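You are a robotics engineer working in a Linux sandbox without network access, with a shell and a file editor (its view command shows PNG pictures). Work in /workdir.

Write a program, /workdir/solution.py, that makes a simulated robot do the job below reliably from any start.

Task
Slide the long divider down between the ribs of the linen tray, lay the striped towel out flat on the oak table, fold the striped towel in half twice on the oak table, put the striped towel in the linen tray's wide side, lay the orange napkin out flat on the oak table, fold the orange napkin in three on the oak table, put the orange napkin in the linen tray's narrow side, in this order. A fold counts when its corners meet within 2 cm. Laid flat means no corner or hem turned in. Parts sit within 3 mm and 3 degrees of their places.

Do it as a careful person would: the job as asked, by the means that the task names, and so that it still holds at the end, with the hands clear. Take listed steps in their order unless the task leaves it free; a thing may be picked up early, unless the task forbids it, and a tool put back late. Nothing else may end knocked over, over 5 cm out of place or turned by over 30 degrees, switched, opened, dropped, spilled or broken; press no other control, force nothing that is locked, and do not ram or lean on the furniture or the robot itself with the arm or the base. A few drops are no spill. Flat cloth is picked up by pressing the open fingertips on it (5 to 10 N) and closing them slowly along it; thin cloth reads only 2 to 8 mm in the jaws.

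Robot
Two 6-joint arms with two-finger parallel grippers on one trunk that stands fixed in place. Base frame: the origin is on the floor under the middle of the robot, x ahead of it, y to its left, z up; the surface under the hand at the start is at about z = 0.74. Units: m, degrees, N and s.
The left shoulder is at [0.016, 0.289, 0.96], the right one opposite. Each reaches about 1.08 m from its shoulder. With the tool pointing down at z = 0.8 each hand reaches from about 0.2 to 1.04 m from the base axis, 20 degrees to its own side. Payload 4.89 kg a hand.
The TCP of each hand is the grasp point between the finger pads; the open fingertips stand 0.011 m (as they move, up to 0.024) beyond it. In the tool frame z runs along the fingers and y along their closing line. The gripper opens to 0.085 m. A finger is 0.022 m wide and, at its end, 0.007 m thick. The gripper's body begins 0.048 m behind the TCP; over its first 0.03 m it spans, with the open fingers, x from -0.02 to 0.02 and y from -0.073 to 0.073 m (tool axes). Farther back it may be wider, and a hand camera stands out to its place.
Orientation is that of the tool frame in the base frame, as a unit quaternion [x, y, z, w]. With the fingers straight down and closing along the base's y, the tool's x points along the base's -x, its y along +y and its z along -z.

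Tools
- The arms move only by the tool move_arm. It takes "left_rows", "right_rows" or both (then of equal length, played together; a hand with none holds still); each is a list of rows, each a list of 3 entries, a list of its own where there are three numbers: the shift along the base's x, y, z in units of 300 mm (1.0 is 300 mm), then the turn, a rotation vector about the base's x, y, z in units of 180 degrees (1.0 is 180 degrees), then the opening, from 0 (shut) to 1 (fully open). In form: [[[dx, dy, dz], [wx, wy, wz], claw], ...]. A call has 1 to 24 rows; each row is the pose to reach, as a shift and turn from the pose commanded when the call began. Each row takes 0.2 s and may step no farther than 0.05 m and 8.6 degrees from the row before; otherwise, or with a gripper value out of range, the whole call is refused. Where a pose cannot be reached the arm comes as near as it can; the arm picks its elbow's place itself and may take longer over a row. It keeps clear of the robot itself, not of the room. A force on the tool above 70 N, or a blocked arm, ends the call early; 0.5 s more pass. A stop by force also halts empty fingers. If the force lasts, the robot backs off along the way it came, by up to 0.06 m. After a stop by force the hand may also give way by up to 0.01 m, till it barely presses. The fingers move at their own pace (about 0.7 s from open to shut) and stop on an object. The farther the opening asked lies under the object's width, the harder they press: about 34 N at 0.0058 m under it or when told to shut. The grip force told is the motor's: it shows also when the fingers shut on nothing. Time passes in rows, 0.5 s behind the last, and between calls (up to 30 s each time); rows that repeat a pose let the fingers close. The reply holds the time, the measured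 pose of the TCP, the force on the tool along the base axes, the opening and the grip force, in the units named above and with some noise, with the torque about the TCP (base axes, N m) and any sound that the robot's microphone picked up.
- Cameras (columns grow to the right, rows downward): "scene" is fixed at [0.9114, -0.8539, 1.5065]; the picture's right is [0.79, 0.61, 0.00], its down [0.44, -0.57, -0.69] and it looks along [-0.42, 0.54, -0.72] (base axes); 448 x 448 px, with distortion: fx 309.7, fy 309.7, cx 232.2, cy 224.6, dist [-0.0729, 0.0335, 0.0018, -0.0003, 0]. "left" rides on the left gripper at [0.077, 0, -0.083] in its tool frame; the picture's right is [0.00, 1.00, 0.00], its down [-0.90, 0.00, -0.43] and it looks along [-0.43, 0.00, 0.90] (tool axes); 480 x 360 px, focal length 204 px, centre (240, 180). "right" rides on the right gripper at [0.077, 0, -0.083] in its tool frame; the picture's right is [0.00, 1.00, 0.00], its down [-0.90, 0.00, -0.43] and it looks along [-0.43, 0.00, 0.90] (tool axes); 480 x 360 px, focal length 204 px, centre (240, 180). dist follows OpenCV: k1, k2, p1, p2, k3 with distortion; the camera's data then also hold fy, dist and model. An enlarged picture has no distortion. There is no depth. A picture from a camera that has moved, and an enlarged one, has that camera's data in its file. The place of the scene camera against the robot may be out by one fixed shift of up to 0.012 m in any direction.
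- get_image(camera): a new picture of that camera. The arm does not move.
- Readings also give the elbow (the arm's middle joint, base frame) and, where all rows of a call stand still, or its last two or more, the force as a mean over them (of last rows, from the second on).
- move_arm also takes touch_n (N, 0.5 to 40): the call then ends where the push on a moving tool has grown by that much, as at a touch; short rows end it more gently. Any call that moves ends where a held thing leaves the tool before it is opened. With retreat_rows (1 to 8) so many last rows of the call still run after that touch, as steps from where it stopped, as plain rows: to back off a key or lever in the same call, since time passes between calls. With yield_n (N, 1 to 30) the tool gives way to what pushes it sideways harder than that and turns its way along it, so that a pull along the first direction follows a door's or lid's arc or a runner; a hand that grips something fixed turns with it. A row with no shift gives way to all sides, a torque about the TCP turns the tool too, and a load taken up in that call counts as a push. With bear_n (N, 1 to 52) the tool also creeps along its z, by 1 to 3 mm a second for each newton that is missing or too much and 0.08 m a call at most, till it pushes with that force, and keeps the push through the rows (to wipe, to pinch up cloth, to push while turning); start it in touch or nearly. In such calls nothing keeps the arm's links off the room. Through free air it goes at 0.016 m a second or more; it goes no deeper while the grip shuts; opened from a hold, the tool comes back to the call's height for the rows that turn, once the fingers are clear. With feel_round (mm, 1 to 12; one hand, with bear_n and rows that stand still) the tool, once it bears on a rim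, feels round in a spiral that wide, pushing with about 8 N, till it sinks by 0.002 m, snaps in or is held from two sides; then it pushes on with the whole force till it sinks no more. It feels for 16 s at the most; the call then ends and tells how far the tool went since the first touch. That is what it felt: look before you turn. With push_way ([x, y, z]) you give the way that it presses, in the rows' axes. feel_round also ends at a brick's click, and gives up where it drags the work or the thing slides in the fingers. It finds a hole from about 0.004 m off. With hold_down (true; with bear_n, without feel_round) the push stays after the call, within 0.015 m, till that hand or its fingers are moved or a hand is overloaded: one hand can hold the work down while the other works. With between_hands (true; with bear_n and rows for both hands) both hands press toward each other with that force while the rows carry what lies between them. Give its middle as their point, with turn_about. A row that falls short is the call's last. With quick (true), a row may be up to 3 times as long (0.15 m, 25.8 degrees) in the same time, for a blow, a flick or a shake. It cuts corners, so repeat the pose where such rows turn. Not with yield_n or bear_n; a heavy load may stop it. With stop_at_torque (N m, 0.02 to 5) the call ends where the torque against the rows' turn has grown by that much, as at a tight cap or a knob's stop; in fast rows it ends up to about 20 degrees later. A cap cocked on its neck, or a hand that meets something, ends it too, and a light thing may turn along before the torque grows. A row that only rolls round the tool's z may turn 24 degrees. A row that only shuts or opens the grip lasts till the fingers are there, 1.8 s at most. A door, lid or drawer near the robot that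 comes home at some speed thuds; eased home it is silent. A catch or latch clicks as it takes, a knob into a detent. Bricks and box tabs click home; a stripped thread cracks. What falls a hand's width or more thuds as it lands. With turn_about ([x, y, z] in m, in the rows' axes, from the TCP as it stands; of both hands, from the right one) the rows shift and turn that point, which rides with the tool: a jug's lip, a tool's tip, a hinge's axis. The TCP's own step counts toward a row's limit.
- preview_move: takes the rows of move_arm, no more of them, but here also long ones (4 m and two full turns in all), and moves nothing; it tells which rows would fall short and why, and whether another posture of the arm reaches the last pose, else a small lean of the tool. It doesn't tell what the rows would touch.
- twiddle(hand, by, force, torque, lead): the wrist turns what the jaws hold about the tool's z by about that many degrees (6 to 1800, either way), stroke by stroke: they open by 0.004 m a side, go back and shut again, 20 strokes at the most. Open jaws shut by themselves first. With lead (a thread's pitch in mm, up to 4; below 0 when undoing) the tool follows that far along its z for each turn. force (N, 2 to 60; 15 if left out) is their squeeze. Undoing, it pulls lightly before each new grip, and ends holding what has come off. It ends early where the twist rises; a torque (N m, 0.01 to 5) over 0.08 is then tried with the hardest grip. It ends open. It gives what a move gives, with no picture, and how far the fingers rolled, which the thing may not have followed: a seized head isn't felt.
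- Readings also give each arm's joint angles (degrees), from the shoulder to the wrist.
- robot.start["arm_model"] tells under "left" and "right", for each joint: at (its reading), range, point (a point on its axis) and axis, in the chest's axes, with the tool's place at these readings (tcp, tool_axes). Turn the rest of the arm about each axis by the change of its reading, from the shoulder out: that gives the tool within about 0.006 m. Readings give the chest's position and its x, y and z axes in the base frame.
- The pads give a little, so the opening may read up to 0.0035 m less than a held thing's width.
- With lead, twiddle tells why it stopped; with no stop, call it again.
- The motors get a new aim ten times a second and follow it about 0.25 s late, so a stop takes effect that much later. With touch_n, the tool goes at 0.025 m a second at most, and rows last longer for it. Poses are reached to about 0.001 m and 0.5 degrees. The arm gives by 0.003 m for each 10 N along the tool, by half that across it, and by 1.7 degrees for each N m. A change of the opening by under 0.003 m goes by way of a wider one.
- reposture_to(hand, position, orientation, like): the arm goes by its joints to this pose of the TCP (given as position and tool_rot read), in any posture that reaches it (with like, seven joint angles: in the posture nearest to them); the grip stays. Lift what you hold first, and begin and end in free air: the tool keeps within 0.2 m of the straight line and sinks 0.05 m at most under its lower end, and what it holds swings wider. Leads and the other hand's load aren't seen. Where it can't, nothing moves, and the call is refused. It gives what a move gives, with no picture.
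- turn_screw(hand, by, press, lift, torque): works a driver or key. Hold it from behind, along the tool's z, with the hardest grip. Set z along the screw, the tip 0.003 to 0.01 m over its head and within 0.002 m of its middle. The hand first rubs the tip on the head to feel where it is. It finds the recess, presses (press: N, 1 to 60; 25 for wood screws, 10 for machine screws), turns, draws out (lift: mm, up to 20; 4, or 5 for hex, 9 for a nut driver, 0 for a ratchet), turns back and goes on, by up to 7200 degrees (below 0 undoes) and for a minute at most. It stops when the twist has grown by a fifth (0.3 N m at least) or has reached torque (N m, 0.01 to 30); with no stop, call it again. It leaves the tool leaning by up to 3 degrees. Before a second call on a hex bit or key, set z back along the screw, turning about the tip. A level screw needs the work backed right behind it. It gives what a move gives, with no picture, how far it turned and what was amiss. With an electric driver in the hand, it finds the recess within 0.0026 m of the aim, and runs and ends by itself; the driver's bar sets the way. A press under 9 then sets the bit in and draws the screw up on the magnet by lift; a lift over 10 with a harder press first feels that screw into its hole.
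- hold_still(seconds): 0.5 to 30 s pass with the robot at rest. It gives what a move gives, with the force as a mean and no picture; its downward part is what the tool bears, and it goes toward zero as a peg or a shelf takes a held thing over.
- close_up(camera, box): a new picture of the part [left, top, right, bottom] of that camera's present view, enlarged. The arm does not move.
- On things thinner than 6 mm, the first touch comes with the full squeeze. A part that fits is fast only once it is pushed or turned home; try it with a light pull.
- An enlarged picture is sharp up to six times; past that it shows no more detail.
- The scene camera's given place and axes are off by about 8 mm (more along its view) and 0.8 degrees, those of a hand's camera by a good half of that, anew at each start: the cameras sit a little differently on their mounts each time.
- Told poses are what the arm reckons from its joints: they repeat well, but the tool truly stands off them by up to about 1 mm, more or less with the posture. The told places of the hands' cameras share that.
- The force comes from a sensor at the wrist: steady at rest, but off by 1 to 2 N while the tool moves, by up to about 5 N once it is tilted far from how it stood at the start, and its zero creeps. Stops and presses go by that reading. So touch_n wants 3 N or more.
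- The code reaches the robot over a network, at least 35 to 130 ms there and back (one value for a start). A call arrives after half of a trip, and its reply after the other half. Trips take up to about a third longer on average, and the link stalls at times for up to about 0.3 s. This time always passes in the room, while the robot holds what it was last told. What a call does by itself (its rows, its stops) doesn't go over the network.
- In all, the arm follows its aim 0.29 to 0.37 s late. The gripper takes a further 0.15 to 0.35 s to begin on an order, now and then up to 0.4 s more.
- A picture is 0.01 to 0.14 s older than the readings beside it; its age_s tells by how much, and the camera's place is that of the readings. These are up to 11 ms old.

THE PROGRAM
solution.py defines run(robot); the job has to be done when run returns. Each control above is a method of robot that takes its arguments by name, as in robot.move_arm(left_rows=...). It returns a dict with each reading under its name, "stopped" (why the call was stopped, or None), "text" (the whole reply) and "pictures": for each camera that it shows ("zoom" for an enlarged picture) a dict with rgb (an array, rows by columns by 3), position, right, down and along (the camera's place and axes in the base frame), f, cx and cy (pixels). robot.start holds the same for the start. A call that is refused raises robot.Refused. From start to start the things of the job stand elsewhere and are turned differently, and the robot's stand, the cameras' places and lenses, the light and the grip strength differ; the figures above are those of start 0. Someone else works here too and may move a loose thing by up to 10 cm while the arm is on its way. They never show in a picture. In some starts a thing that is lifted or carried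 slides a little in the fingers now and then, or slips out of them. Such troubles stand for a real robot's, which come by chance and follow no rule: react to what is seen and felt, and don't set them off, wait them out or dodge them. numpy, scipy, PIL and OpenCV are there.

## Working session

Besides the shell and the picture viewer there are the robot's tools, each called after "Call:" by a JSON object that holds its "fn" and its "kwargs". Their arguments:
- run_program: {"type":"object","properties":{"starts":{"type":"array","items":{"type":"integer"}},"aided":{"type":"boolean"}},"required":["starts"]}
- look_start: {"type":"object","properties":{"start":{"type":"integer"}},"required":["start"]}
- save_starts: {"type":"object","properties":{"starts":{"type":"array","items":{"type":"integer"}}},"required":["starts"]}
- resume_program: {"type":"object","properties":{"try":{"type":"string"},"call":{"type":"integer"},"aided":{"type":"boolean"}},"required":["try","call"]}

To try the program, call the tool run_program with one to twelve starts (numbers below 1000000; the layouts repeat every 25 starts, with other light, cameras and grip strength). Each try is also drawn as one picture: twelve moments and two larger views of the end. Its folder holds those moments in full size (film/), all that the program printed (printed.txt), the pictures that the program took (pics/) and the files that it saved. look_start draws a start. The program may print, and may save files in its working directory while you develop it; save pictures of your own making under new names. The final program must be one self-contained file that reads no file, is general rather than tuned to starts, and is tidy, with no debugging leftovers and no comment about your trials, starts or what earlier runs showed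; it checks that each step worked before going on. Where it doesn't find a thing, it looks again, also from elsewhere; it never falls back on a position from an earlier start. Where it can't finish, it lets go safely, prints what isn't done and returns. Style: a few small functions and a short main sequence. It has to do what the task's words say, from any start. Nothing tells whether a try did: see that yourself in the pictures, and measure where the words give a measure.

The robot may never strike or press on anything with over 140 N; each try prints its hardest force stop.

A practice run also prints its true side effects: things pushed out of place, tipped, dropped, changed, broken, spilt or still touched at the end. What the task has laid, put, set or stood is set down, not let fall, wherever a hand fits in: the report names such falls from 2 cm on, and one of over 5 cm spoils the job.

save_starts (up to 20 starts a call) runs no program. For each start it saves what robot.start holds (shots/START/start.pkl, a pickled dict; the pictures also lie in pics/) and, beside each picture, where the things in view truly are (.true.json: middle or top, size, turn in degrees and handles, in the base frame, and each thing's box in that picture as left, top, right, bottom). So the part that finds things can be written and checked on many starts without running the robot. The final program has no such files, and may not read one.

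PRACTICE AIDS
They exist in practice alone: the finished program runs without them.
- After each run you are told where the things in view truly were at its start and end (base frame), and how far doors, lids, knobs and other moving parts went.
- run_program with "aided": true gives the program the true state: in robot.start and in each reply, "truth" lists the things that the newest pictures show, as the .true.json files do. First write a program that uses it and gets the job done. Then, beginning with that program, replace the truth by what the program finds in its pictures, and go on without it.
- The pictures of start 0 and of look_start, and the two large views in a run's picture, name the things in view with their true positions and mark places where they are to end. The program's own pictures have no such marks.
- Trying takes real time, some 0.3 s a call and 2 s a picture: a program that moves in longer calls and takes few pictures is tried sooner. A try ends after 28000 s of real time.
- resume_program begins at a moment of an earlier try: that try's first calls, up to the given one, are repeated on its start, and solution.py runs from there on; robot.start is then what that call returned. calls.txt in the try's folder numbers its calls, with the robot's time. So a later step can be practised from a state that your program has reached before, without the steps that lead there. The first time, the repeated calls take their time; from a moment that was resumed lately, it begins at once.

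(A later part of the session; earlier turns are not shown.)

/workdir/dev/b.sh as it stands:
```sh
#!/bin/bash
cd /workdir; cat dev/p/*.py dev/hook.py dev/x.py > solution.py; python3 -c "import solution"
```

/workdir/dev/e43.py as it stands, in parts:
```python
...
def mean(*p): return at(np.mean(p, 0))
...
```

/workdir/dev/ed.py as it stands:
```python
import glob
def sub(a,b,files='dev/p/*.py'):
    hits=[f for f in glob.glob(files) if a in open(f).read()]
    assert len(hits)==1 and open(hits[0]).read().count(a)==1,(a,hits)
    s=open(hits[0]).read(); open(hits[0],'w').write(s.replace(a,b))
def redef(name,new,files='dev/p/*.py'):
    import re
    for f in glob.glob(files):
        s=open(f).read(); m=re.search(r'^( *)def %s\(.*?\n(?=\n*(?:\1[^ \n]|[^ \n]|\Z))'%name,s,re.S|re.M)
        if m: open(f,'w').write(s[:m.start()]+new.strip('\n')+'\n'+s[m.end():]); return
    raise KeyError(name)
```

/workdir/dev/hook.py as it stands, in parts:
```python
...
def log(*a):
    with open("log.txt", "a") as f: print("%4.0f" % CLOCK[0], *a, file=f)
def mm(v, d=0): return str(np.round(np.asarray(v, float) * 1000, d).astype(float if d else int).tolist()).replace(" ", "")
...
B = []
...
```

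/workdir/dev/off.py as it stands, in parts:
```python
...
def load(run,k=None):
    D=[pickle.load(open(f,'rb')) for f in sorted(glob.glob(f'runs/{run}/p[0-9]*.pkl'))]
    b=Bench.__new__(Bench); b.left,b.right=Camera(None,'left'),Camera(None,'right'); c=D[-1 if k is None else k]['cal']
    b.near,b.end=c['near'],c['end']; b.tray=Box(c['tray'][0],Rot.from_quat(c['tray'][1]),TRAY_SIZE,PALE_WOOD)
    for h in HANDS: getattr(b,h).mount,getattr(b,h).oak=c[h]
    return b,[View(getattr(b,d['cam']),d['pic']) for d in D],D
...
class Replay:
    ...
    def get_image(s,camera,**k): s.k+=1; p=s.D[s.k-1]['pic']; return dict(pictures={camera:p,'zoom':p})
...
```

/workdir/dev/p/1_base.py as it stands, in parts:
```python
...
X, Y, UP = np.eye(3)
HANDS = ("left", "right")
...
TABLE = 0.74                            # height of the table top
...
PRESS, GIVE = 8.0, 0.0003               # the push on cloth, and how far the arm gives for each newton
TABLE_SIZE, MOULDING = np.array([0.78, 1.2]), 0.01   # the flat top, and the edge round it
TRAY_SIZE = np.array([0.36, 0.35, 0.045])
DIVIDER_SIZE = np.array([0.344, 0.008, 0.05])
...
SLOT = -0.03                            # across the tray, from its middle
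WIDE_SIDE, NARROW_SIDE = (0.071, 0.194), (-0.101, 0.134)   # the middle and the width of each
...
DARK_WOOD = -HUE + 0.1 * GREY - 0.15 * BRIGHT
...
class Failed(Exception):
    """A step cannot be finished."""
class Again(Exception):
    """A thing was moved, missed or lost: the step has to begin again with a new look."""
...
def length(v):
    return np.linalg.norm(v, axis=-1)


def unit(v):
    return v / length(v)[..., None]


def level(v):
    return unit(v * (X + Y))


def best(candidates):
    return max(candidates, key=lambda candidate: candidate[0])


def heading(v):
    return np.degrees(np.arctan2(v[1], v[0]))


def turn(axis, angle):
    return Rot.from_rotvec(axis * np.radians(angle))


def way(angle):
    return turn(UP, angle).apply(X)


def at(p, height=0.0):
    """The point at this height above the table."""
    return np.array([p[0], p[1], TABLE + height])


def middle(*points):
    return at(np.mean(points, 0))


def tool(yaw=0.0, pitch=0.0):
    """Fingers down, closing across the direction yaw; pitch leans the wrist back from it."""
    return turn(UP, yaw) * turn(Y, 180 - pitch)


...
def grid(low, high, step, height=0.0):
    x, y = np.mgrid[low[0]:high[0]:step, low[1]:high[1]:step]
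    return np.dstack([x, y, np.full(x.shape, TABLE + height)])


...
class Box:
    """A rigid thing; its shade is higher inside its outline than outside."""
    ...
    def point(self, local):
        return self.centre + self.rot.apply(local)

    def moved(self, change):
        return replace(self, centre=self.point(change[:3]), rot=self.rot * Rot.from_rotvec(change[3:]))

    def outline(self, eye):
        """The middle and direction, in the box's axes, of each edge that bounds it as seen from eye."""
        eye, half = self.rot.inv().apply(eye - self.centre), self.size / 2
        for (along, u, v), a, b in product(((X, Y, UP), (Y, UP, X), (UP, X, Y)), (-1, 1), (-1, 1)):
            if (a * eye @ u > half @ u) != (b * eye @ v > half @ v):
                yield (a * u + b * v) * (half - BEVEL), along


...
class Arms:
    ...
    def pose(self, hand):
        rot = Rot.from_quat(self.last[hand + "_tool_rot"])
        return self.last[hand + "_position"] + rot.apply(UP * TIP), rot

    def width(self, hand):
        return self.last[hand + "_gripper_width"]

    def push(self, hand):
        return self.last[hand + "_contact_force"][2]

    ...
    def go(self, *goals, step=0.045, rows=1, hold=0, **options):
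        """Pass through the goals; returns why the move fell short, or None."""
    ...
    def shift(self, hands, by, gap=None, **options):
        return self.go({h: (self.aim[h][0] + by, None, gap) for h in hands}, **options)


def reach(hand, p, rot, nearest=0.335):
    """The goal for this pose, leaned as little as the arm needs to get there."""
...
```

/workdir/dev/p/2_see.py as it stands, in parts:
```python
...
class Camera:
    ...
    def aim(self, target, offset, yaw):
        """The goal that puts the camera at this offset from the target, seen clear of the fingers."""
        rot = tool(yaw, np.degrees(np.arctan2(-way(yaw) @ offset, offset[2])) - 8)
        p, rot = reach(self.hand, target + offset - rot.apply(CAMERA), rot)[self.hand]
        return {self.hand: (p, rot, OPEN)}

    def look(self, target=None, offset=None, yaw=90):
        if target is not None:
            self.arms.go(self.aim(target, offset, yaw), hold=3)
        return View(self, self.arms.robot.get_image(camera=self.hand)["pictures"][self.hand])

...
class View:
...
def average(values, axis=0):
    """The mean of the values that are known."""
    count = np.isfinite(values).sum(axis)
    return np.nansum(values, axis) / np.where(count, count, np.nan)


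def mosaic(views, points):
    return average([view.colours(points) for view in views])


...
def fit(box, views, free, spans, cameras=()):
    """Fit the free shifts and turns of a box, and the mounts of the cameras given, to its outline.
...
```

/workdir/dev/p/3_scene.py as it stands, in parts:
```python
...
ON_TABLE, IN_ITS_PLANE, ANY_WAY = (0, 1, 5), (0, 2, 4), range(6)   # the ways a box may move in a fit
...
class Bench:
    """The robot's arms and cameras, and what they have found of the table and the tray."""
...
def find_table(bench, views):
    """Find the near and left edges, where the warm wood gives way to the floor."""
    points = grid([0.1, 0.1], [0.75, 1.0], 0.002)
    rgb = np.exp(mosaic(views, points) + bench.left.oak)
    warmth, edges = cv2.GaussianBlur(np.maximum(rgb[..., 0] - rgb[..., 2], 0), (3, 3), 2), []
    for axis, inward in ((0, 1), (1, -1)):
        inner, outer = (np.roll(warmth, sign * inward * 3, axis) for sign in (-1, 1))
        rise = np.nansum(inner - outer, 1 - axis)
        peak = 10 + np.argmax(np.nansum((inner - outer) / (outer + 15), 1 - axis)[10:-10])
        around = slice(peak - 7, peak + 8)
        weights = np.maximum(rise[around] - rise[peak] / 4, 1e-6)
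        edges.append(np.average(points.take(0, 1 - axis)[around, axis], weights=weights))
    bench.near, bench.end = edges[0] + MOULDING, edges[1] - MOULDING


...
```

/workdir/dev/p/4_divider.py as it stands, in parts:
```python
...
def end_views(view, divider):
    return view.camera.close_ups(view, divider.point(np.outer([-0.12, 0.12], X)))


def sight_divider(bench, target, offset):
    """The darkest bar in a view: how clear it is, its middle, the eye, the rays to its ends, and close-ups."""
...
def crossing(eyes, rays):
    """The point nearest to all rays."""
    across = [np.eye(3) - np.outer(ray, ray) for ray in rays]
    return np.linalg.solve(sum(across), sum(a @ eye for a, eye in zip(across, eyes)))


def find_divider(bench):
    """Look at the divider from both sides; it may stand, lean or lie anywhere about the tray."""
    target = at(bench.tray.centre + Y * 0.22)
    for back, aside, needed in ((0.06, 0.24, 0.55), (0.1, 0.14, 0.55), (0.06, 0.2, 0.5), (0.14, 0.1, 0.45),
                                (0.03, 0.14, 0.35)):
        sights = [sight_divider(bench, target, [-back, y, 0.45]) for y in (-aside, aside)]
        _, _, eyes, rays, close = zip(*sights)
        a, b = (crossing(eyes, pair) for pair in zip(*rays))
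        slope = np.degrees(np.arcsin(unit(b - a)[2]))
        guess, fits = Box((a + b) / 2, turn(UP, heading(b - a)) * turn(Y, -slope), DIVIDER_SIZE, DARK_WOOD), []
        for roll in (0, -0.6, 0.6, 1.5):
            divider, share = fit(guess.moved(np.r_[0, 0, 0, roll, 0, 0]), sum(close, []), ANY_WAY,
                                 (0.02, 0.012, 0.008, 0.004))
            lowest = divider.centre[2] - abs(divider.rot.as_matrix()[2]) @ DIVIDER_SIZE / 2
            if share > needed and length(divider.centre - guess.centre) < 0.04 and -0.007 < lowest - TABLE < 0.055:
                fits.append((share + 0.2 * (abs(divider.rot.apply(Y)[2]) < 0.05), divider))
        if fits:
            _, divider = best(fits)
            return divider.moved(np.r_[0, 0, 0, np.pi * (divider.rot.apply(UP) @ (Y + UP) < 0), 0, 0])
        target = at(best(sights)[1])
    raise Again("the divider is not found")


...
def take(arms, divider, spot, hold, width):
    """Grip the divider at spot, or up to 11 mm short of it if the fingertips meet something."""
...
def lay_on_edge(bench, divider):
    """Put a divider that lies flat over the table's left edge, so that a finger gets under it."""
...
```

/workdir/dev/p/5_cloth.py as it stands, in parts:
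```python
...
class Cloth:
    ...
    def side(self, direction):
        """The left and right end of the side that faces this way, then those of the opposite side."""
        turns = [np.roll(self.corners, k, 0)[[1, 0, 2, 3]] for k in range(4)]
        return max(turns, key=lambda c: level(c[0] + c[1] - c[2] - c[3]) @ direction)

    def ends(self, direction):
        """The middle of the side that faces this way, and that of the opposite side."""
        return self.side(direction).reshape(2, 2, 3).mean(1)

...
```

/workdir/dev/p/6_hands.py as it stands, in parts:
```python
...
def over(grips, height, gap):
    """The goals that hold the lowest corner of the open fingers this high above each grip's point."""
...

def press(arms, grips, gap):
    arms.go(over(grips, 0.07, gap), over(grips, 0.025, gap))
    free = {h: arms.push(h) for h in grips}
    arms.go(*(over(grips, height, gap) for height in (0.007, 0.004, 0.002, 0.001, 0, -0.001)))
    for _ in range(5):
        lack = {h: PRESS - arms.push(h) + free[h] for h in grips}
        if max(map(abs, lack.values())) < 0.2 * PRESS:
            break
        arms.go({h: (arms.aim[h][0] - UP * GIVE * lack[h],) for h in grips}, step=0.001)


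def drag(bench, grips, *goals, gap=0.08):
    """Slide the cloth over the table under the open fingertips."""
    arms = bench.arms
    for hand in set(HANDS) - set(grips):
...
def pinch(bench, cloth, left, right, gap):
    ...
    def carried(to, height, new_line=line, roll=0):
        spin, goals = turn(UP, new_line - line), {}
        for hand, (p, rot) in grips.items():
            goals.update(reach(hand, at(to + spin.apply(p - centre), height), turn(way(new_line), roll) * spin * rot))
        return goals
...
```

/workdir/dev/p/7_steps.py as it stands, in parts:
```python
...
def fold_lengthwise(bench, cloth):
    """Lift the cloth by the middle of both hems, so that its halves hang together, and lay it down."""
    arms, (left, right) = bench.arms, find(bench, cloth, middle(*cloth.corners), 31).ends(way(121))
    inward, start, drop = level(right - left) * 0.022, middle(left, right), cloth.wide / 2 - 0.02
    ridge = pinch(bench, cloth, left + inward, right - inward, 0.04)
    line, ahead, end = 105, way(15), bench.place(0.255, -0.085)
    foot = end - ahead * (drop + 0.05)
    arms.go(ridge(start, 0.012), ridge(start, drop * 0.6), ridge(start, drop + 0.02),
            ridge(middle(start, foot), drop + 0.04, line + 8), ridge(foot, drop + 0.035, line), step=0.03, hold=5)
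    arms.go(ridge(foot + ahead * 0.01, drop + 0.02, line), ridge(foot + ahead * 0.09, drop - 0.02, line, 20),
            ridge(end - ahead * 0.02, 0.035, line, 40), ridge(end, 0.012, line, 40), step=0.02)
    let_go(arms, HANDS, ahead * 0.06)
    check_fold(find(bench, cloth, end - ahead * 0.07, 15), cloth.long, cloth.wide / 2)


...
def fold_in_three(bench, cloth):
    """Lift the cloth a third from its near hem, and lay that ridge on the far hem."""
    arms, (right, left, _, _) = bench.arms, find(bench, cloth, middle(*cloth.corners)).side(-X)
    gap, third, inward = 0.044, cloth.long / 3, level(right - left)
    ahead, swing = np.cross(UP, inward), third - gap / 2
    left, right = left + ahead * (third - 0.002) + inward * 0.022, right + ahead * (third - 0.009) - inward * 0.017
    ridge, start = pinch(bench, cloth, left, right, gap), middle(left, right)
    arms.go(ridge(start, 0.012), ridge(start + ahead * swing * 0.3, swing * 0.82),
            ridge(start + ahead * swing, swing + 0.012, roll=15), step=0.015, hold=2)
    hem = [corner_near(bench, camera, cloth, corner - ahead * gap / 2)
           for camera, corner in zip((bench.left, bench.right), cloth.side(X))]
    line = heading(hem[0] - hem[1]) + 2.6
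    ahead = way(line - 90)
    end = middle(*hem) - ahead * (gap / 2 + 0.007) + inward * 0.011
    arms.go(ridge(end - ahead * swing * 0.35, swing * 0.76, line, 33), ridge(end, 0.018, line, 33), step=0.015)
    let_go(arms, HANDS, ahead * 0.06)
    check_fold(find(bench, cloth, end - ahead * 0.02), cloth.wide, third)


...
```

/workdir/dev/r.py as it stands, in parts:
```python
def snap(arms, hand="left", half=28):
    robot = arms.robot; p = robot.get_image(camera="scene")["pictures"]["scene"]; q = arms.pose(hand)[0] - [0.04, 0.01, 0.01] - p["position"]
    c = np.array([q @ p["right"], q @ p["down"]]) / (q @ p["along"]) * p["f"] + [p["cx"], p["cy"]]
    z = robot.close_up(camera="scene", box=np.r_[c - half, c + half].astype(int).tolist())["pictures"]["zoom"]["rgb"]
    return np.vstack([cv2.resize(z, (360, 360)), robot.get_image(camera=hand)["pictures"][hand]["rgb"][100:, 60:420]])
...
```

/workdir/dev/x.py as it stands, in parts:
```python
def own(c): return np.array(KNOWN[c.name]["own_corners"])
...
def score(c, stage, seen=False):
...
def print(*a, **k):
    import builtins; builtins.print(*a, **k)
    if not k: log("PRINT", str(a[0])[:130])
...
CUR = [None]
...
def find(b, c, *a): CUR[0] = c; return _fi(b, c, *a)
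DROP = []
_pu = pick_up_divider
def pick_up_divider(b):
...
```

```bash
cd /workdir; cat > dev/t8.py <<'E'
exec(open('dev/off.py').read())
E=[]
for d in sorted(glob.glob('runs/0[45]*_start*')):
    try: D=[pickle.load(open(d+'/p%03d.pkl'%k,'rb')) for k in range(3)]
    except Exception: continue
    if 'survey' not in D[0].get('who',[]): continue
    t=[x for q in D for x in q['truth'] or [] if x['name']=='oak table']
    if not t: continue
    b=Bench.__new__(Bench); b.left=Camera(None,'left'); find_table(b,[View(b.left,q['pic']) for q in D])
    e=np.array([b.near-t[0]['top'][0]+.39,b.end-t[0]['top'][1]-.6])*1000; E.append((d[5:],*e.round(),*np.round(MARG[-2:],2)))
E={e[0][4:]:e for e in E}.values(); A=np.array([e[1:] for e in E]); print(len(A),A.min(0),A.max(0)); print([(e[0],*map(float,e[1:])) for e in sorted(E,key=lambda e:-max(e[3:]))[:5]])
E
cat > /tmp/q.py <<'E'
src=open('dev/t8.py').read().split('\n',1); exec(src[0]); MARG=[]
def mk(score,w):
  def find_table(bench, views):
    points = grid([0.1, 0.1], [0.75, 1.0], 0.002)
    rgb = np.exp(mosaic(views, points) + bench.left.oak)
    warmth, edges = cv2.GaussianBlur(np.maximum(rgb@w, 0), (3, 3), 2), []
    for axis, inward in ((0, 1), (1, -1)):
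        inner, outer = (np.roll(warmth, sign * inward * 3, axis) for sign in (-1, 1))
        rise = np.nansum(inner - outer, 1 - axis)
        s=np.nansum(score(inner,outer), 1 - axis)[10:-10]; peak = 10 + np.argmax(s); MARG.append(s[abs(np.arange(len(s))+10-peak)>8].max()/s.max())
        around = slice(peak - 7, peak + 8)
        weights = np.maximum(rise[around] - rise[peak] / 4, 1e-6)
        edges.append(np.average(points.take(0, 1 - axis)[around, axis], weights=weights))
    bench.near, bench.end = edges[0] + MOULDING, edges[1] - MOULDING
  return find_table
for w in ([1,0,-1],[0.3,1,-1.3],[0,1.5,-1]):
  for c in (15,40):
    print(w,c); find_table=mk(lambda i,o:(i-o)/(o+c),np.array(w)); exec(src[1])
E
python3 /tmp/q.py
```

```text
[1, 0, -1] 15
36 [-53.  -11.    0.3   0.1] [9.  9.  0.9 0.4]
[('055_start27', -53.0, 0.0, 0.95, 0.12), ('055_start26', 7.0, 1.0, 0.92, 0.2), ('055_start44', 8.0, 6.0, 0.9, 0.06), ('054_start18', 5.0, 3.0, 0.87, 0.12), ('054_start8', -0.0, 4.0, 0.82, 0.18)]
[1, 0, -1] 40
36 [-11.  -11.    0.2   0.1] [12.   9.   0.8  0.4]
[('054_start10', 3.0, 2.0, 0.83, 0.16), ('055_start26', 7.0, 1.0, 0.71, 0.24), ('055_start27', 12.0, 0.0, 0.7, 0.13), ('055_start44', 8.0, 6.0, 0.65, 0.07), ('054_start8', -0.0, 4.0, 0.64, 0.21)]
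[0.3, 1, -1.3] 15
36 [-11.  -11.    0.1   0.1] [12.   9.   0.5  0.3]
[('054_start10', 5.0, 2.0, 0.52, 0.14), ('055_start27', 12.0, 0.0, 0.52, 0.1), ('055_start26', 7.0, 2.0, 0.48, 0.25), ('055_start44', 10.0, 6.0, 0.47, 0.08), ('051_start9', -3.0, 3.0, 0.42, 0.11)]
[0.3, 1, -1.3] 40
36 [-11.  -11.    0.1   0.1] [12.   9.   0.4  0.4]
[('054_start10', 5.0, 2.0, 0.42, 0.17), ('055_start45', 2.0, -6.0, 0.25, 0.39), ('055_start26', 7.0, 2.0, 0.38, 0.31), ('055_start27', 12.0, 0.0, 0.36, 0.13), ('055_start44', 10.0, 6.0, 0.36, 0.09)]
[0, 1.5, -1] 15
36 [-11.  -11.    0.1   0.1] [12.   8.   0.9  0.5]
[('054_start10', -7.0, 2.0, 0.88, 0.19), ('055_start44', 10.0, 6.0, 0.65, 0.14), ('054_start24', 11.0, -2.0, 0.63, 0.18), ('053_start0', 4.0, -7.0, 0.62, 0.52), ('055_start27', 12.0, -0.0, 0.55, 0.19)]
[0, 1.5, -1] 40
36 [-11.  -11.    0.1   0.2] [12.   8.   0.9  0.5]
[('054_start10', 4.0, 2.0, 0.93, 0.23), ('055_start44', 10.0, 6.0, 0.55, 0.17), ('054_start24', 11.0, -2.0, 0.54, 0.23), ('053_start0', 4.0, -7.0, 0.53, 0.45), ('054_start22', -10.0, -1.0, 0.48, 0.4)]
```

```bash
cd /workdir; cat > /tmp/e.py <<'E'
exec(open('dev/ed.py').read())
sub('np.maximum(rgb[..., 0] - rgb[..., 2], 0)','np.maximum(rgb @ [0.3, 1, -1.3], 0)')
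sub('(outer + 15)','(outer + 40)')
sub('where the warm wood gives way','where the yellow of the oak gives way')
s=open('dev/p/2_see.py').read()+open('dev/p/3_scene.py').read()
for f in glob.glob('dev/p/*.py'):
    t=open(f).read(); open(f,'w').write(t.replace('warmth','yellow'))
redef('find_divider','''
def find_divider(bench, target):
    """Look at the divider from both sides and from above; it may stand, lean or lie anywhere about the tray."""
    for back, aside, needed in ((0.06, 0.24, 0.55), (0.1, 0.14, 0.55), (0.06, 0.2, 0.45), (0.03, 0.12, 0.35)):
        sights = [sight_divider(bench, target, [-back, y, 0.45]) for y in (-aside, aside)]
        _, _, eyes, rays, close = zip(*sights)
        (a, b), target = (crossing(eyes, pair) for pair in zip(*rays)), at(best(sights)[1])
        slope = np.degrees(np.arcsin(unit(b - a)[2]))
        guess, fits = Box((a + b) / 2, turn(UP, heading(b - a)) * turn(Y, -slope), DIVIDER_SIZE, DARK_WOOD), []
        if length(guess.centre - target) > 0.12:
            continue
        views = sum(close, end_views(bench.left.look(guess.centre, [-back, 0.02, 0.4], -90), guess))
        for roll in (0, -0.6, 0.6, 1.5):
            divider, share = fit(guess.moved(np.r_[0, 0, 0, roll, 0, 0]), views, ANY_WAY, (0.02, 0.012, 0.008, 0.004))
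            lowest = divider.centre[2] - abs(divider.rot.as_matrix()[2]) @ DIVIDER_SIZE / 2
            if share > needed and length(divider.centre - guess.centre) < 0.04 and -0.007 < lowest - TABLE < 0.055:
                fits.append((share + 0.1 * (abs(divider.rot.apply(Y)[2]) < 0.1), divider))
        if fits:
            _, divider = best(fits)
            return divider.moved(np.r_[0, 0, 0, np.pi * (divider.rot.apply(UP) @ (Y + UP) < 0), 0, 0])
    raise Again("the divider is not found")
''')
redef('pick_up_divider','''
def slide_clear(bench, divider):
    """Slide a fallen divider under the fingertips to where there is room to grip it."""
    arms, tray, start = bench.arms, bench.tray, at(divider.centre)
    across, along = tray.rot.inv().apply(start - tray.centre)[1], level(divider.rot.apply(X))
    goal = at(tray.point(Y * (WIDE_SIDE if across > SLOT else NARROW_SIDE)[0]))
    if abs(across) > TRAY_SIZE[1] / 2:
        goal = at([bench.near + 0.19, tray.point([-0.2, across + 0.005 * np.sign(across), 0])[1]])
    if length(goal - start) < 0.025:
        return divider
    arms.go({"left": (divider.centre + UP * 0.12, tool(heading(along) - 90), 0.04)},
            {"left": (divider.centre + UP * 0.035,)})
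    arms.go({"left": (start,)}, touch_n=6)
    arms.shift(["left"], goal - start, step=0.012, bear_n=PRESS)
    arms.aim["left"] = (*arms.pose("left"), 0.04)
    arms.shift(["left"], UP * 0.1)
    return find_divider(bench, goal)


def pick_up_divider(bench):
    divider, spot = find_divider(bench, at(bench.tray.centre + Y * 0.22)), -UP * 0.009
    if divider.rot.apply(UP)[2] < 0.93 and divider.centre[2] < TABLE + 0.04 and divider.centre[1] < bench.end - 0.06:
        divider = slide_clear(bench, divider)
    if divider.rot.apply(UP)[2] < 0.7:
        spot = np.array([-0.06, 0, 0.004])
        if divider.point(spot)[1] < bench.end:
            divider = lay_on_edge(bench, divider)
    return take(bench.arms, divider, spot, tool(), DIVIDER_SIZE[1])
''')
redef('press','''
def press(arms, grips, gap):
    """Press the open fingertips on the cloth. Returns a function that gives goals which keep that push."""
    arms.go(over(grips, 0.07, gap), over(grips, 0.025, gap))
    free = {h: arms.push(h) for h in grips}
    arms.go(*(over(grips, height, gap) for height in (0.007, 0.004, 0.002, 0.001, 0, -0.001)))
    for _ in range(5):
        lack = {h: PRESS - arms.push(h) + free[h] for h in grips}
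        if max(map(abs, lack.values())) < 0.2 * PRESS:
            break
        arms.go({h: (arms.aim[h][0] - UP * GIVE * lack[h],) for h in grips}, step=0.001)
    sunk = {h: arms.aim[h][0] - p for h, (p, _, _) in over(grips, 0, gap).items()}
    return lambda goal, gap: {h: (p + sunk[h], rot, gap) for h, (p, rot, _) in over(goal, 0, gap).items()}
''')
sub('''    press(arms, grips, gap)
    sunk = {h: arms.aim[h][0] - p for h, (p, _, _) in over(grips, 0, gap).items()}
    arms.go(*({h: (p + sunk[h], rot) for h, (p, rot, _) in over(goal, 0, gap).items()} for goal in goals),
            step=0.035)
''','''    pressing = press(arms, grips, gap)
    arms.go(*(pressing(goal, gap) for goal in goals), step=0.035)
''')
sub('''    press(arms, grips, gap)
    arms.shift(HANDS, 0, 0.0, rows=int(gap / 0.006), bear_n=PRESS)
    arms.aim.update({h: (*arms.pose(h), 0.0) for h in HANDS})
    arms.shift(HANDS, UP * 0.005, hold=1)
''','''    arms.go(press(arms, grips, gap)(grips, 0.0), rows=8, hold=4)
    arms.shift(HANDS, UP * 0.007, hold=1)
''')
sub('''            goals.update(reach(hand, at(to + spin.apply(p - centre), height), turn(way(new_line), roll) * spin * rot))''',
'''            taut = spin.apply(p - centre + level(p - centre) * TAUT[0])
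            goals.update(reach(hand, at(to + taut, height), turn(way(new_line), roll) * spin * rot * turn(Y, TAUT[1])))''')
sub('''line), step=0.03, hold=5)
''','''line), step=0.03, hold=5)
    vary(lambda: ridge(foot, drop + 0.035, line))
''')
sub('''roll=15), step=0.015, hold=2)
''','''roll=15), step=0.015, hold=2)
    vary(lambda: ridge(start + ahead * swing, swing + 0.012, roll=15))
''')
E
python3 /tmp/e.py; cp dev/x.py dev/x0.py; cat >> dev/x.py <<'E'
TAUT = [0, 0]
ONLY = lambda: "s" if B[0].end > 0.695 else "o"
_at2 = attempt
def attempt(b, step, *t):
    if step.__name__ != "insert_divider": return _at2(b, step, *t)
def vary(goal):
    a = B[0].arms; S = []
    for t in ((0, 0), (0.0015, 0), (0.003, 0), (0.005, 0), (0.003, 6), (0.003, -8), (0.003, 0)):
        TAUT[:] = t; a.go(goal(), rows=3, hold=6)
        S.append(np.vstack([a.robot.get_image(camera=h)["pictures"][h]["rgb"][120:290, 140:340] for h in HANDS]))
        l, r = (a.pose(h)[0] for h in HANDS); v = level(l - r); M = np.array([np.cross(v, UP), v, UP]); o = own(CUR[0])
        log("VARY", t, "F", [round(float(np.dot(a.last[h + "_contact_force"], v)), 1) for h in HANDS], "span", mm(length(l - r), 1), mm((o - (l + r) / 2) @ M.T), mm([a.width(h) for h in HANDS], 1), "lean", [round(float(np.degrees(a.pose(h)[1].apply(UP) @ v))) for h in HANDS])
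    cv2.imwrite("snap.png", np.hstack(S)[..., ::-1])
_cf = check_fold
def check_fold(c, *a): log("DONE fold", score(c, "fold_lengthwise", True)); raise Failed("x")
E
bash dev/b.sh
```

```text
(no output)
```

Call:
{"fn": "run_program", "kwargs": {"starts": [44,31,26,32], "aided": true}}

```text
start 44: the program ran to its end; ended at 277 s after 185 calls; force stops 0; side effects: none; picture: runs/060_start44/film.png
truly, at the start (base frame, m): linen tray middle [0.595, 0.283, 0.762], turned -95.0 degrees; long divider middle [0.625, 0.565, 0.777], turned 9.0 degrees; striped towel middle [0.75, -0.327, 0.745], its own corners [[0.671, -0.186, 0.741], [0.67, -0.471, 0.741], [0.872, -0.463, 0.741], [0.839, -0.18, 0.741]], 49% lying open; oak table top [0.58, 0.12, 0.74], turned -90.0 degrees; linen tray's wide side top [0.601, 0.354, 0.745], turned -95.0 degrees; orange napkin middle [0.749, -0.048, 0.744], its own corners [[0.615, -0.024, 0.741], [0.851, -0.132, 0.741], [0.905, -0.016, 0.741], [0.653, 0.061, 0.741]], 52% lying open; linen tray's narrow side top [0.588, 0.183, 0.745], turned -95.0 degrees; divider stand middle [0.625, 0.565, 0.755], turned 9.0 degrees
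truly, at the end (base frame, m): linen tray middle [0.595, 0.283, 0.762], turned -95.0 degrees; long divider middle [0.625, 0.565, 0.777], turned 9.0 degrees; striped towel middle [0.389, -0.202, 0.743], its own corners [[0.27, 0.006, 0.741], [0.262, -0.006, 0.741], [0.381, -0.434, 0.741], [0.377, -0.424, 0.741]], 52% lying open; oak table top [0.58, 0.12, 0.74], turned -90.0 degrees; linen tray's wide side top [0.601, 0.354, 0.745], turned -95.0 degrees; orange napkin middle [0.831, -0.064, 0.744], its own corners [[0.695, -0.076, 0.741], [0.949, -0.119, 0.741], [0.969, 0.014, 0.741], [0.709, 0.013, 0.741]], 51% lying open; linen tray's narrow side top [0.588, 0.183, 0.745], turned -95.0 degrees; divider stand middle [0.625, 0.565, 0.755], turned 9.0 degrees
Stopped: x. Not done: folding the towel once, folding the towel again, turning the folded towel, putting the towel in the wide side, fetching the napkin, laying the napkin flat, folding the napkin in three, putting the napkin in the narrow side.

start 31: the program ran to its end; ended at 244 s after 159 calls; force stops 0; side effects: none; picture: runs/060_start31/film.png
truly, at the start (base frame, m): linen tray middle [0.73, 0.33, 0.762], turned -86.0 degrees; long divider middle [0.768, 0.616, 0.777], turned -11.0 degrees; striped towel middle [0.824, -0.284, 0.745], its own corners [[0.755, -0.138, 0.741], [0.735, -0.422, 0.741], [0.937, -0.428, 0.741], [0.922, -0.143, 0.741]], 49% lying open; oak table top [0.68, 0.17, 0.74], turned -90.0 degrees; linen tray's wide side top [0.725, 0.401, 0.745], turned -86.0 degrees; orange napkin middle [0.839, -0.003, 0.744], its own corners [[0.724, -0.08, 0.741], [0.972, 0.007, 0.741], [0.927, 0.129, 0.741], [0.694, 0.008, 0.741]], 52% lying open; linen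 tray's narrow side top [0.737, 0.229, 0.745], turned -86.0 degrees
truly, at the end (base frame, m): linen tray middle [0.73, 0.33, 0.762], turned -86.0 degrees; long divider middle [0.768, 0.616, 0.777], turned -11.0 degrees; striped towel middle [0.483, -0.151, 0.742], its own corners [[0.359, 0.054, 0.741], [0.361, 0.05, 0.743], [0.478, -0.382, 0.741], [0.474, -0.377, 0.741]], 53% lying open; oak table top [0.68, 0.17, 0.74], turned -90.0 degrees; linen tray's wide side top [0.725, 0.401, 0.745], turned -86.0 degrees; orange napkin middle [0.931, -0.013, 0.744], its own corners [[0.792, -0.086, 0.742], [1.053, -0.032, 0.741], [1.057, 0.084, 0.741], [0.8, 0.044, 0.741]], 53% lying open; linen tray's narrow side top [0.737, 0.229, 0.745], turned -86.0 degrees; divider stand middle [0.768, 0.616, 0.755], turned -11.0 degrees
Stopped: x. Not done: folding the towel once, folding the towel again, turning the folded towel, putting the towel in the wide side, fetching the napkin, laying the napkin flat, folding the napkin in three, putting the napkin in the narrow side.

start 26: the program ran to its end; ended at 198 s after 133 calls; force stops 0; side effects: none; picture: runs/060_start26/film.png
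truly, at the start (base frame, m): linen tray middle [0.653, 0.242, 0.762], turned -90.0 degrees; long divider middle [0.712, 0.519, 0.777], turned 11.0 degrees; striped towel middle [0.779, -0.384, 0.745], its own corners [[0.71, -0.237, 0.741], [0.686, -0.52, 0.741], [0.887, -0.532, 0.741], [0.881, -0.245, 0.741]], 48% lying open; oak table top [0.63, 0.07, 0.74], turned -90.0 degrees; linen tray's wide side top [0.653, 0.313, 0.745], turned -90.0 degrees; orange napkin middle [0.841, -0.096, 0.744], its own corners [[0.729, -0.174, 0.741], [0.974, -0.082, 0.741], [0.927, 0.037, 0.741], [0.696, -0.088, 0.741]], 53% lying open; linen tray's narrow side top [0.654, 0.141, 0.745], turned -90.0 degrees
truly, at the end (base frame, m): linen tray middle [0.653, 0.242, 0.762], turned -90.0 degrees; long divider middle [0.712, 0.519, 0.777], turned 11.0 degrees; striped towel middle [0.775, -0.386, 0.746], its own corners [[0.644, -0.283, 0.752], [0.692, -0.522, 0.741], [0.887, -0.532, 0.741], [0.881, -0.245, 0.741]], 51% lying open; oak table top [0.63, 0.07, 0.74], turned -90.0 degrees; linen tray's wide side top [0.653, 0.313, 0.745], turned -90.0 degrees; orange napkin middle [0.594, -0.156, 0.743], its own corners [[0.552, -0.022, 0.76], [0.545, -0.289, 0.745], [0.645, -0.292, 0.741], [0.64, -0.019, 0.741]], 39% lying open; linen tray's narrow side top [0.654, 0.141, 0.745], turned -90.0 degrees; divider stand middle [0.712, 0.519, 0.755], turned 11.0 degrees
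Stopped: x. Not done: folding the napkin in three, putting the napkin in the narrow side.

start 32: the program ran to its end; ended at 183 s after 135 calls; force stops 0; side effects: none; picture: runs/060_start32/film.png
truly, at the start (base frame, m): linen tray middle [0.711, 0.226, 0.762], turned -96.0 degrees; long divider middle [0.727, 0.478, 0.777], turned 3.0 degrees; striped towel middle [0.834, -0.368, 0.745], its own corners [[0.759, -0.225, 0.741], [0.748, -0.507, 0.741], [0.95, -0.51, 0.741], [0.929, -0.224, 0.741]], 48% lying open; oak table top [0.68, 0.07, 0.74], turned -90.0 degrees; linen tray's wide side top [0.719, 0.296, 0.745], turned -96.0 degrees; orange napkin middle [0.842, -0.115, 0.744], its own corners [[0.716, -0.165, 0.741], [0.973, -0.13, 0.741], [0.955, -0.004, 0.741], [0.702, -0.075, 0.741]], 52% lying open; linen tray's narrow side top [0.7, 0.125, 0.745], turned -96.0 degrees; divider stand middle [0.727, 0.478, 0.755], turned 3.0 degrees
truly, at the end (base frame, m): linen tray middle [0.711, 0.226, 0.762], turned -96.0 degrees; long divider middle [0.727, 0.478, 0.777], turned 3.0 degrees; striped towel middle [0.831, -0.369, 0.745], its own corners [[0.742, -0.231, 0.741], [0.753, -0.508, 0.741], [0.95, -0.51, 0.741], [0.929, -0.224, 0.741]], 49% lying open; oak table top [0.68, 0.07, 0.74], turned -90.0 degrees; linen tray's wide side top [0.719, 0.296, 0.745], turned -96.0 degrees; orange napkin middle [0.601, -0.162, 0.743], its own corners [[0.545, -0.028, 0.753], [0.567, -0.297, 0.753], [0.667, -0.296, 0.741], [0.634, -0.026, 0.741]], 39% lying open; linen tray's narrow side top [0.7, 0.125, 0.745], turned -96.0 degrees; divider stand middle [0.727, 0.478, 0.755], turned 3.0 degrees
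Stopped: x. Not done: folding the napkin in three, putting the napkin in the narrow side.
```

```bash
cd /workdir; for d in runs/060*; do echo $d; grep -E 'VARY|pinch|DONE fold|  !|EXC|Error' $d/log.txt | grep -v 'as much as' | cut -c1-170; grep -m4 'fit D' $d/log.txt | cut -c16- | tr '\n' ' '; done; python3 -c "
import cv2,glob,numpy as np
cv2.imwrite('/tmp/a.png',np.vstack([cv2.imread(f) for f in sorted(glob.glob('runs/060*/snap.png'))]))"
```

```text
runs/060_start26
 156 pinch [2.0,2.0]
 162 VARY (0, 0) F [-0.1, 0.3] span 227.3 [[-13,140,-64],[-14,-133,-64],[100,-139,-80],[96,135,-80]] [2.0,2.0] lean [-4, 4]
 164 VARY (0.0015, 0) F [-0.2, 0.7] span 229.0 [[-10,140,-64],[-13,-135,-64],[98,-139,-80],[95,135,-80]] [2.0,2.0] lean [-4, 4]
 167 VARY (0.003, 0) F [-0.9, 1.8] span 232.7 [[-9,139,-63],[-12,-134,-65],[98,-139,-80],[95,135,-80]] [2.0,2.0] lean [-4, 4]
 170 VARY (0.005, 0) F [-2.1, 3.1] span 235.3 [[-3,140,-62],[-12,-135,-65],[98,-139,-80],[95,135,-80]] [2.0,2.0] lean [-4, 4]
 173 VARY (0.003, 6) F [-1.3, 1.2] span 232.1 [[-12,141,-57],[-12,-132,-64],[98,-139,-80],[95,136,-80]] [2.0,2.0] lean [2, -2]
 176 VARY (0.003, -8) F [-0.7, 1.6] span 232.6 [[-3,136,-66],[-19,-136,-63],[98,-139,-80],[94,135,-80]] [2.0,2.0] lean [-12, 12]
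 178 VARY (0.003, 0) F [-0.3, 1.1] span 231.9 [[-6,140,-63],[-12,-134,-65],[99,-139,-80],[96,135,-80]] [2.0,2.0] lean [-4, 4]
 192 DONE fold H[88,100]lat[-1,5]in[1,-3,5,4]
runs/060_start31
 202 pinch [1.9,2.6]
 210 VARY (0, 0) F [-0.1, 0.2] span 399.3 [[-12,227,-131],[-15,221,-130],[-4,-225,-130],[8,-218,-133]] [1.9,2.6] lean [-4, 4]
 212 VARY (0.0015, 0) F [-0.3, 0.8] span 400.6 [[-3,227,-131],[-5,221,-131],[-2,-224,-130],[9,-217,-134]] [1.9,2.6] lean [-4, 4]
 215 VARY (0.003, 0) F [-1.4, 1.4] span 404.0 [[9,223,-131],[9,220,-131],[-4,-225,-130],[6,-216,-133]] [1.9,2.6] lean [-4, 4]
 217 VARY (0.005, 0) F [-3.1, 3.0] span 407.7 [[10,222,-129],[8,218,-131],[-5,-225,-130],[7,-214,-133]] [1.9,2.6] lean [-4, 4]
 220 VARY (0.003, 6) F [-0.9, 0.9] span 404.1 [[6,225,-131],[5,220,-130],[0,-226,-129],[6,-219,-132]] [1.9,2.6] lean [2, -2]
 223 VARY (0.003, -8) F [-0.8, 0.6] span 403.9 [[6,225,-133],[2,219,-133],[-6,-223,-128],[18,-215,-130]] [1.9,2.6] lean [-12, 12]
 225 VARY (0.003, 0) F [-0.4, 0.6] span 404.4 [[9,227,-132],[4,220,-132],[-5,-226,-130],[8,-219,-134]] [1.9,2.6] lean [-4, 4]
 240 DONE fold E[[1,-4],[3,-6]]
runs/060_start32
 143 pinch [1.9,1.9]
 148 VARY (0, 0) F [-0.9, 0.6] span 229.3 [[-7,136,-61],[-11,-137,-63],[105,-142,-81],[92,130,-81]] [1.9,1.9] lean [-4, 4]
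 151 VARY (0.0015, 0) F [-1.9, 1.9] span 232.5 [[-6,136,-60],[-10,-139,-64],[104,-142,-82],[92,130,-82]] [1.9,1.9] lean [-4, 4]
 154 VARY (0.003, 0) F [-3.9, 3.0] span 234.8 [[-7,134,-58],[-12,-140,-64],[104,-142,-81],[93,130,-81]] [1.9,1.9] lean [-4, 4]
 156 VARY (0.005, 0) F [-5.9, 5.2] span 236.4 [[-7,134,-58],[-12,-141,-65],[104,-142,-82],[93,129,-82]] [1.9,1.9] lean [-4, 4]
 159 VARY (0.003, 6) F [-3.3, 3.1] span 235.1 [[-13,135,-46],[-12,-137,-65],[105,-142,-82],[93,129,-82]] [1.9,1.9] lean [2, -2]
 162 VARY (0.003, -8) F [-5.0, 4.1] span 234.1 [[-10,133,-61],[-17,-141,-62],[103,-142,-82],[93,130,-82]] [1.9,1.9] lean [-12, 12]
 164 VARY (0.003, 0) F [-3.3, 4.1] span 235.1 [[-6,134,-58],[-11,-140,-65],[104,-142,-82],[93,130,-82]] [1.9,1.9] lean [-4, 4]
 178 DONE fold H[89,99]lat[9,11]in[8,1,1,2]
runs/060_start44
 236 pinch [2.0,2.0]
 244 VARY (0, 0) F [-0.6, 1.0] span 400.9 [[1,226,-129],[-3,216,-131],[-16,-222,-127],[4,-210,-133]] [2.0,2.0] lean [-4, 8]
 246 VARY (0.0015, 0) F [-1.7, 2.4] span 403.8 [[4,225,-129],[1,208,-131],[-14,-220,-128],[5,-209,-134]] [2.0,2.0] lean [-4, 8]
 248 VARY (0.003, 0) F [-3.0, 3.4] span 405.6 [[6,225,-129],[2,205,-130],[-14,-220,-128],[5,-209,-134]] [2.0,2.0] lean [-4, 9]
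 251 VARY (0.005, 0) F [-4.8, 5.4] span 408.5 [[6,225,-129],[1,202,-130],[-13,-219,-129],[6,-208,-134]] [2.0,2.0] lean [-4, 9]
 254 VARY (0.003, 6) F [-3.1, 3.7] span 406.4 [[3,227,-127],[0,211,-129],[-12,-224,-126],[10,-212,-131]] [2.0,2.3] lean [2, 2]
 256 VARY (0.003, -8) F [-3.4, 3.8] span 405.9 [[12,224,-128],[3,197,-131],[-13,-214,-128],[14,-202,-131]] [2.0,2.0] lean [-12, 17]
 259 VARY (0.003, 0) F [-3.0, 3.4] span 406.3 [[8,227,-129],[3,204,-130],[-13,-220,-128],[6,-208,-134]] [2.0,2.0] lean [-4, 9]
 272 DONE fold E[[-11,-10],[1,-11]]
```

View /tmp/a.png

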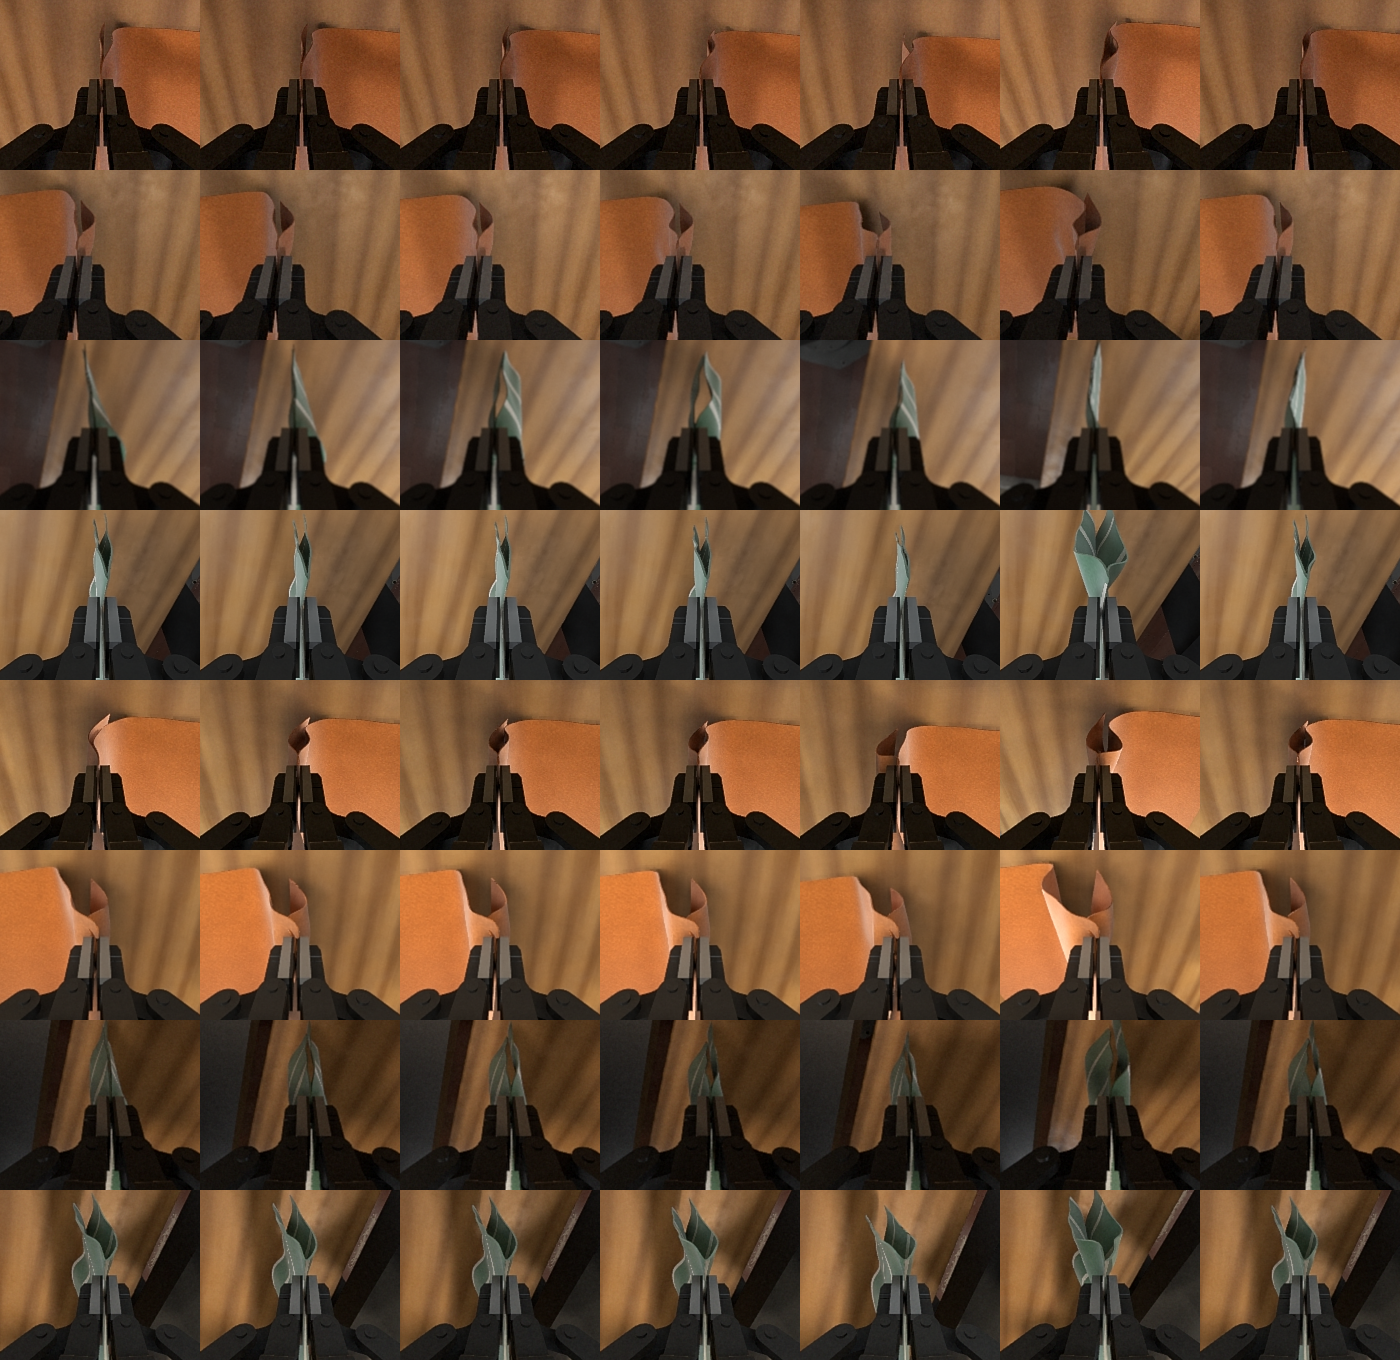

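```bash
cd /workdir; cat > /tmp/q.py <<'E'
exec(open('dev/off.py').read())
R=[]
for d in sorted(glob.glob('runs/05[2-5]_start*')+glob.glob('runs/060*')):
    T=open(d+'/log.txt').read().split('\n'); I=[i for i,l in enumerate(T) if 'fold_lengthwise s' in l]
    if not I: continue
    k=int(T[I[0]].split()[2]); w=eval(next(l for l in T[I[0]:] if ' pinch ' in l).split()[2])
    b,V,D=load(d[5:],k); c=Cloth('s',striped,.448,.29); c.spots,c.corners,_=outline(b,V[k],c)
    o=np.array([x for x in D[k]['truth'] if x['name'][0:2]=='st'][0]['own_corners']); S=c.side(way(121)); l,r=c.ends(way(121)); u=level(l-r); v=np.cross(u,UP)
    for j,(p,pair) in enumerate(((l,S[:2]),(r,S[2:]))):
        t=np.mean([o[length(o-q).argmin()] for q in pair],0); _,co,_=outline(b,V[k+1+j],c); m=np.mean([co[length(co-q).argmin()] for q in pair],0)
        off=b.right.offset*j; s=1-2*j
        R.append((j,w[j],round((p-t+off)@v*1000,1),round((p-t+off)@u*1000*s),round((m-t+off)@v*1000,1)))
for j in (0,1): print(' '.join(f'{a}:{b:.0f},{c}/{d:.0f}' for jj,a,b,c,d in sorted(R,key=lambda r:r[2]) if jj==j))
E
python3 /tmp/q.py
```

```text
2.1:-5,2/-3 2.0:-4,1/-1 2.4:-4,0/1 2.5:-3,2/-0 2.3:-3,1/1 2.3:-3,4/2 1.9:-3,0/-2 2.5:-3,0/-1 2.5:-3,2/0 2.4:-2,1/0 2.8:-2,-1/1 2.4:-2,2/1 2.0:-2,1/-1 2.4:-2,0/-0 2.4:-2,2/2 1.6:-1,-1/-2 2.0:-1,0/-3 2.4:-1,0/1 1.6:-1,1/-2 2.4:-1,0/1 2.4:-1,1/-1 2.4:-1,0/-1 1.9:-0,2/2 2.4:-0,1/-0 2.4:-0,-1/0 2.4:-0,0/-2 2.4:-0,-1/-0 2.4:0,1/1 2.2:0,1/1 2.4:0,3/1 2.8:0,1/1 2.3:0,1/1 2.4:0,-1/-2 2.3:1,2/1 2.3:1,0/1
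2.5:-5,-1/-3 2.5:-4,1/-3 2.4:-4,0/-2 2.6:-4,2/-2 2.5:-4,0/-3 2.1:-3,-2/-2 2.0:-3,-3/-1 2.5:-3,-1/-2 2.4:-2,0/-0 2.6:-2,1/-3 1.9:-2,-3/-3 2.1:-2,0/-2 2.3:-2,1/-1 2.4:-2,-1/-1 1.9:-2,0/-0 2.4:-2,1/-2 2.4:-2,-2/-2 2.4:-2,2/-1 2.4:-2,0/-0 2.4:-2,1/-1 2.3:-2,0/-0 2.3:-2,2/-2 2.4:-1,1/-1 1.9:-1,2/-1 2.4:-1,0/-1 2.3:-1,-1/-0 2.0:-1,-1/-2 2.4:-1,3/-2 2.4:-1,0/-2 2.4:-0,0/-2 2.3:-0,1/-1 1.9:0,1/-0 2.4:1,0/1 2.4:2,2/0 2.4:2,1/1
```

```bash
cd /workdir; sed -i '/^    vary(lambda/d' dev/p/7_steps.py; cp dev/x0.py dev/x.py; cat >> dev/x.py <<'E'
TAUT = [0, 0]
ONLY = lambda: "s"
_at2 = attempt
def attempt(b, step, *t):
    if step.__name__ != "insert_divider": return _at2(b, step, *t)
def fold_lengthwise(b, c):
    a = b.arms; S = []; left, right = find(b, c, middle(*c.corners), 31).ends(way(121))
    C = list(product((0.036, 0.04, 0.044, 0.049), (0, 5), (0.022, 0.013))); np.random.default_rng(int(b.near * 1e5)).shuffle(C)
    for gap, pitch, inw in C:
        o = own(c); left, right = middle(o[0], o[1]), middle(o[2], o[3]); v = level(right - left); u = np.cross(UP, v); line = heading(left - right)
        e = np.random.default_rng(len(S)).normal(0, 0.0015, 2)
        l, r = left + v * inw + u * e[0], right - v * inw + u * e[1] - b.right.offset * (X + Y)
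        grips = {**reach("left", l, tool(line - 180, pitch)), **reach("right", r, tool(line, pitch))}
        pr = press(a, grips, gap); a.go(pr(grips, 0.0), rows=8, hold=4); a.shift(HANDS, UP * 0.007, hold=1)
        w = [a.width(h) for h in HANDS]
        S.append(((gap, pitch, inw), np.vstack([a.robot.close_up(camera=h, box=[200, 150, 280, 230])["pictures"]["zoom"]["rgb"] for h in HANDS]))); a.robot.get_image(camera="left")
        q = own(c); asym = [(q[0] + q[1] - o[0] - o[1]) @ u, (q[2] + q[3] - o[2] - o[3]) @ u]; took = [length(o[0] - o[1]) - length(q[0] - q[1]), length(o[2] - o[3]) - length(q[2] - q[3])]
        a.go(pr(grips, 0.0), hold=1); a.go(pr(grips, gap + 0.004), rows=6, hold=3); a.shift(HANDS, UP * 0.05); a.robot.get_image(camera="left"); z = own(c)
        log("PIN", int(gap * 1000), pitch, int(inw * 1000), mm(w, 1), mm(asym), mm(took), mm([length(z[0] - z[1]), length(z[2] - z[3])]))
    cv2.imwrite("snap.png", np.hstack([cv2.resize(s, (96, 192), interpolation=cv2.INTER_AREA) for _, s in sorted(S, key=lambda s: s[0])])[..., ::-1]); raise Failed("x")
E
bash dev/b.sh
```

```text
(no output)
```

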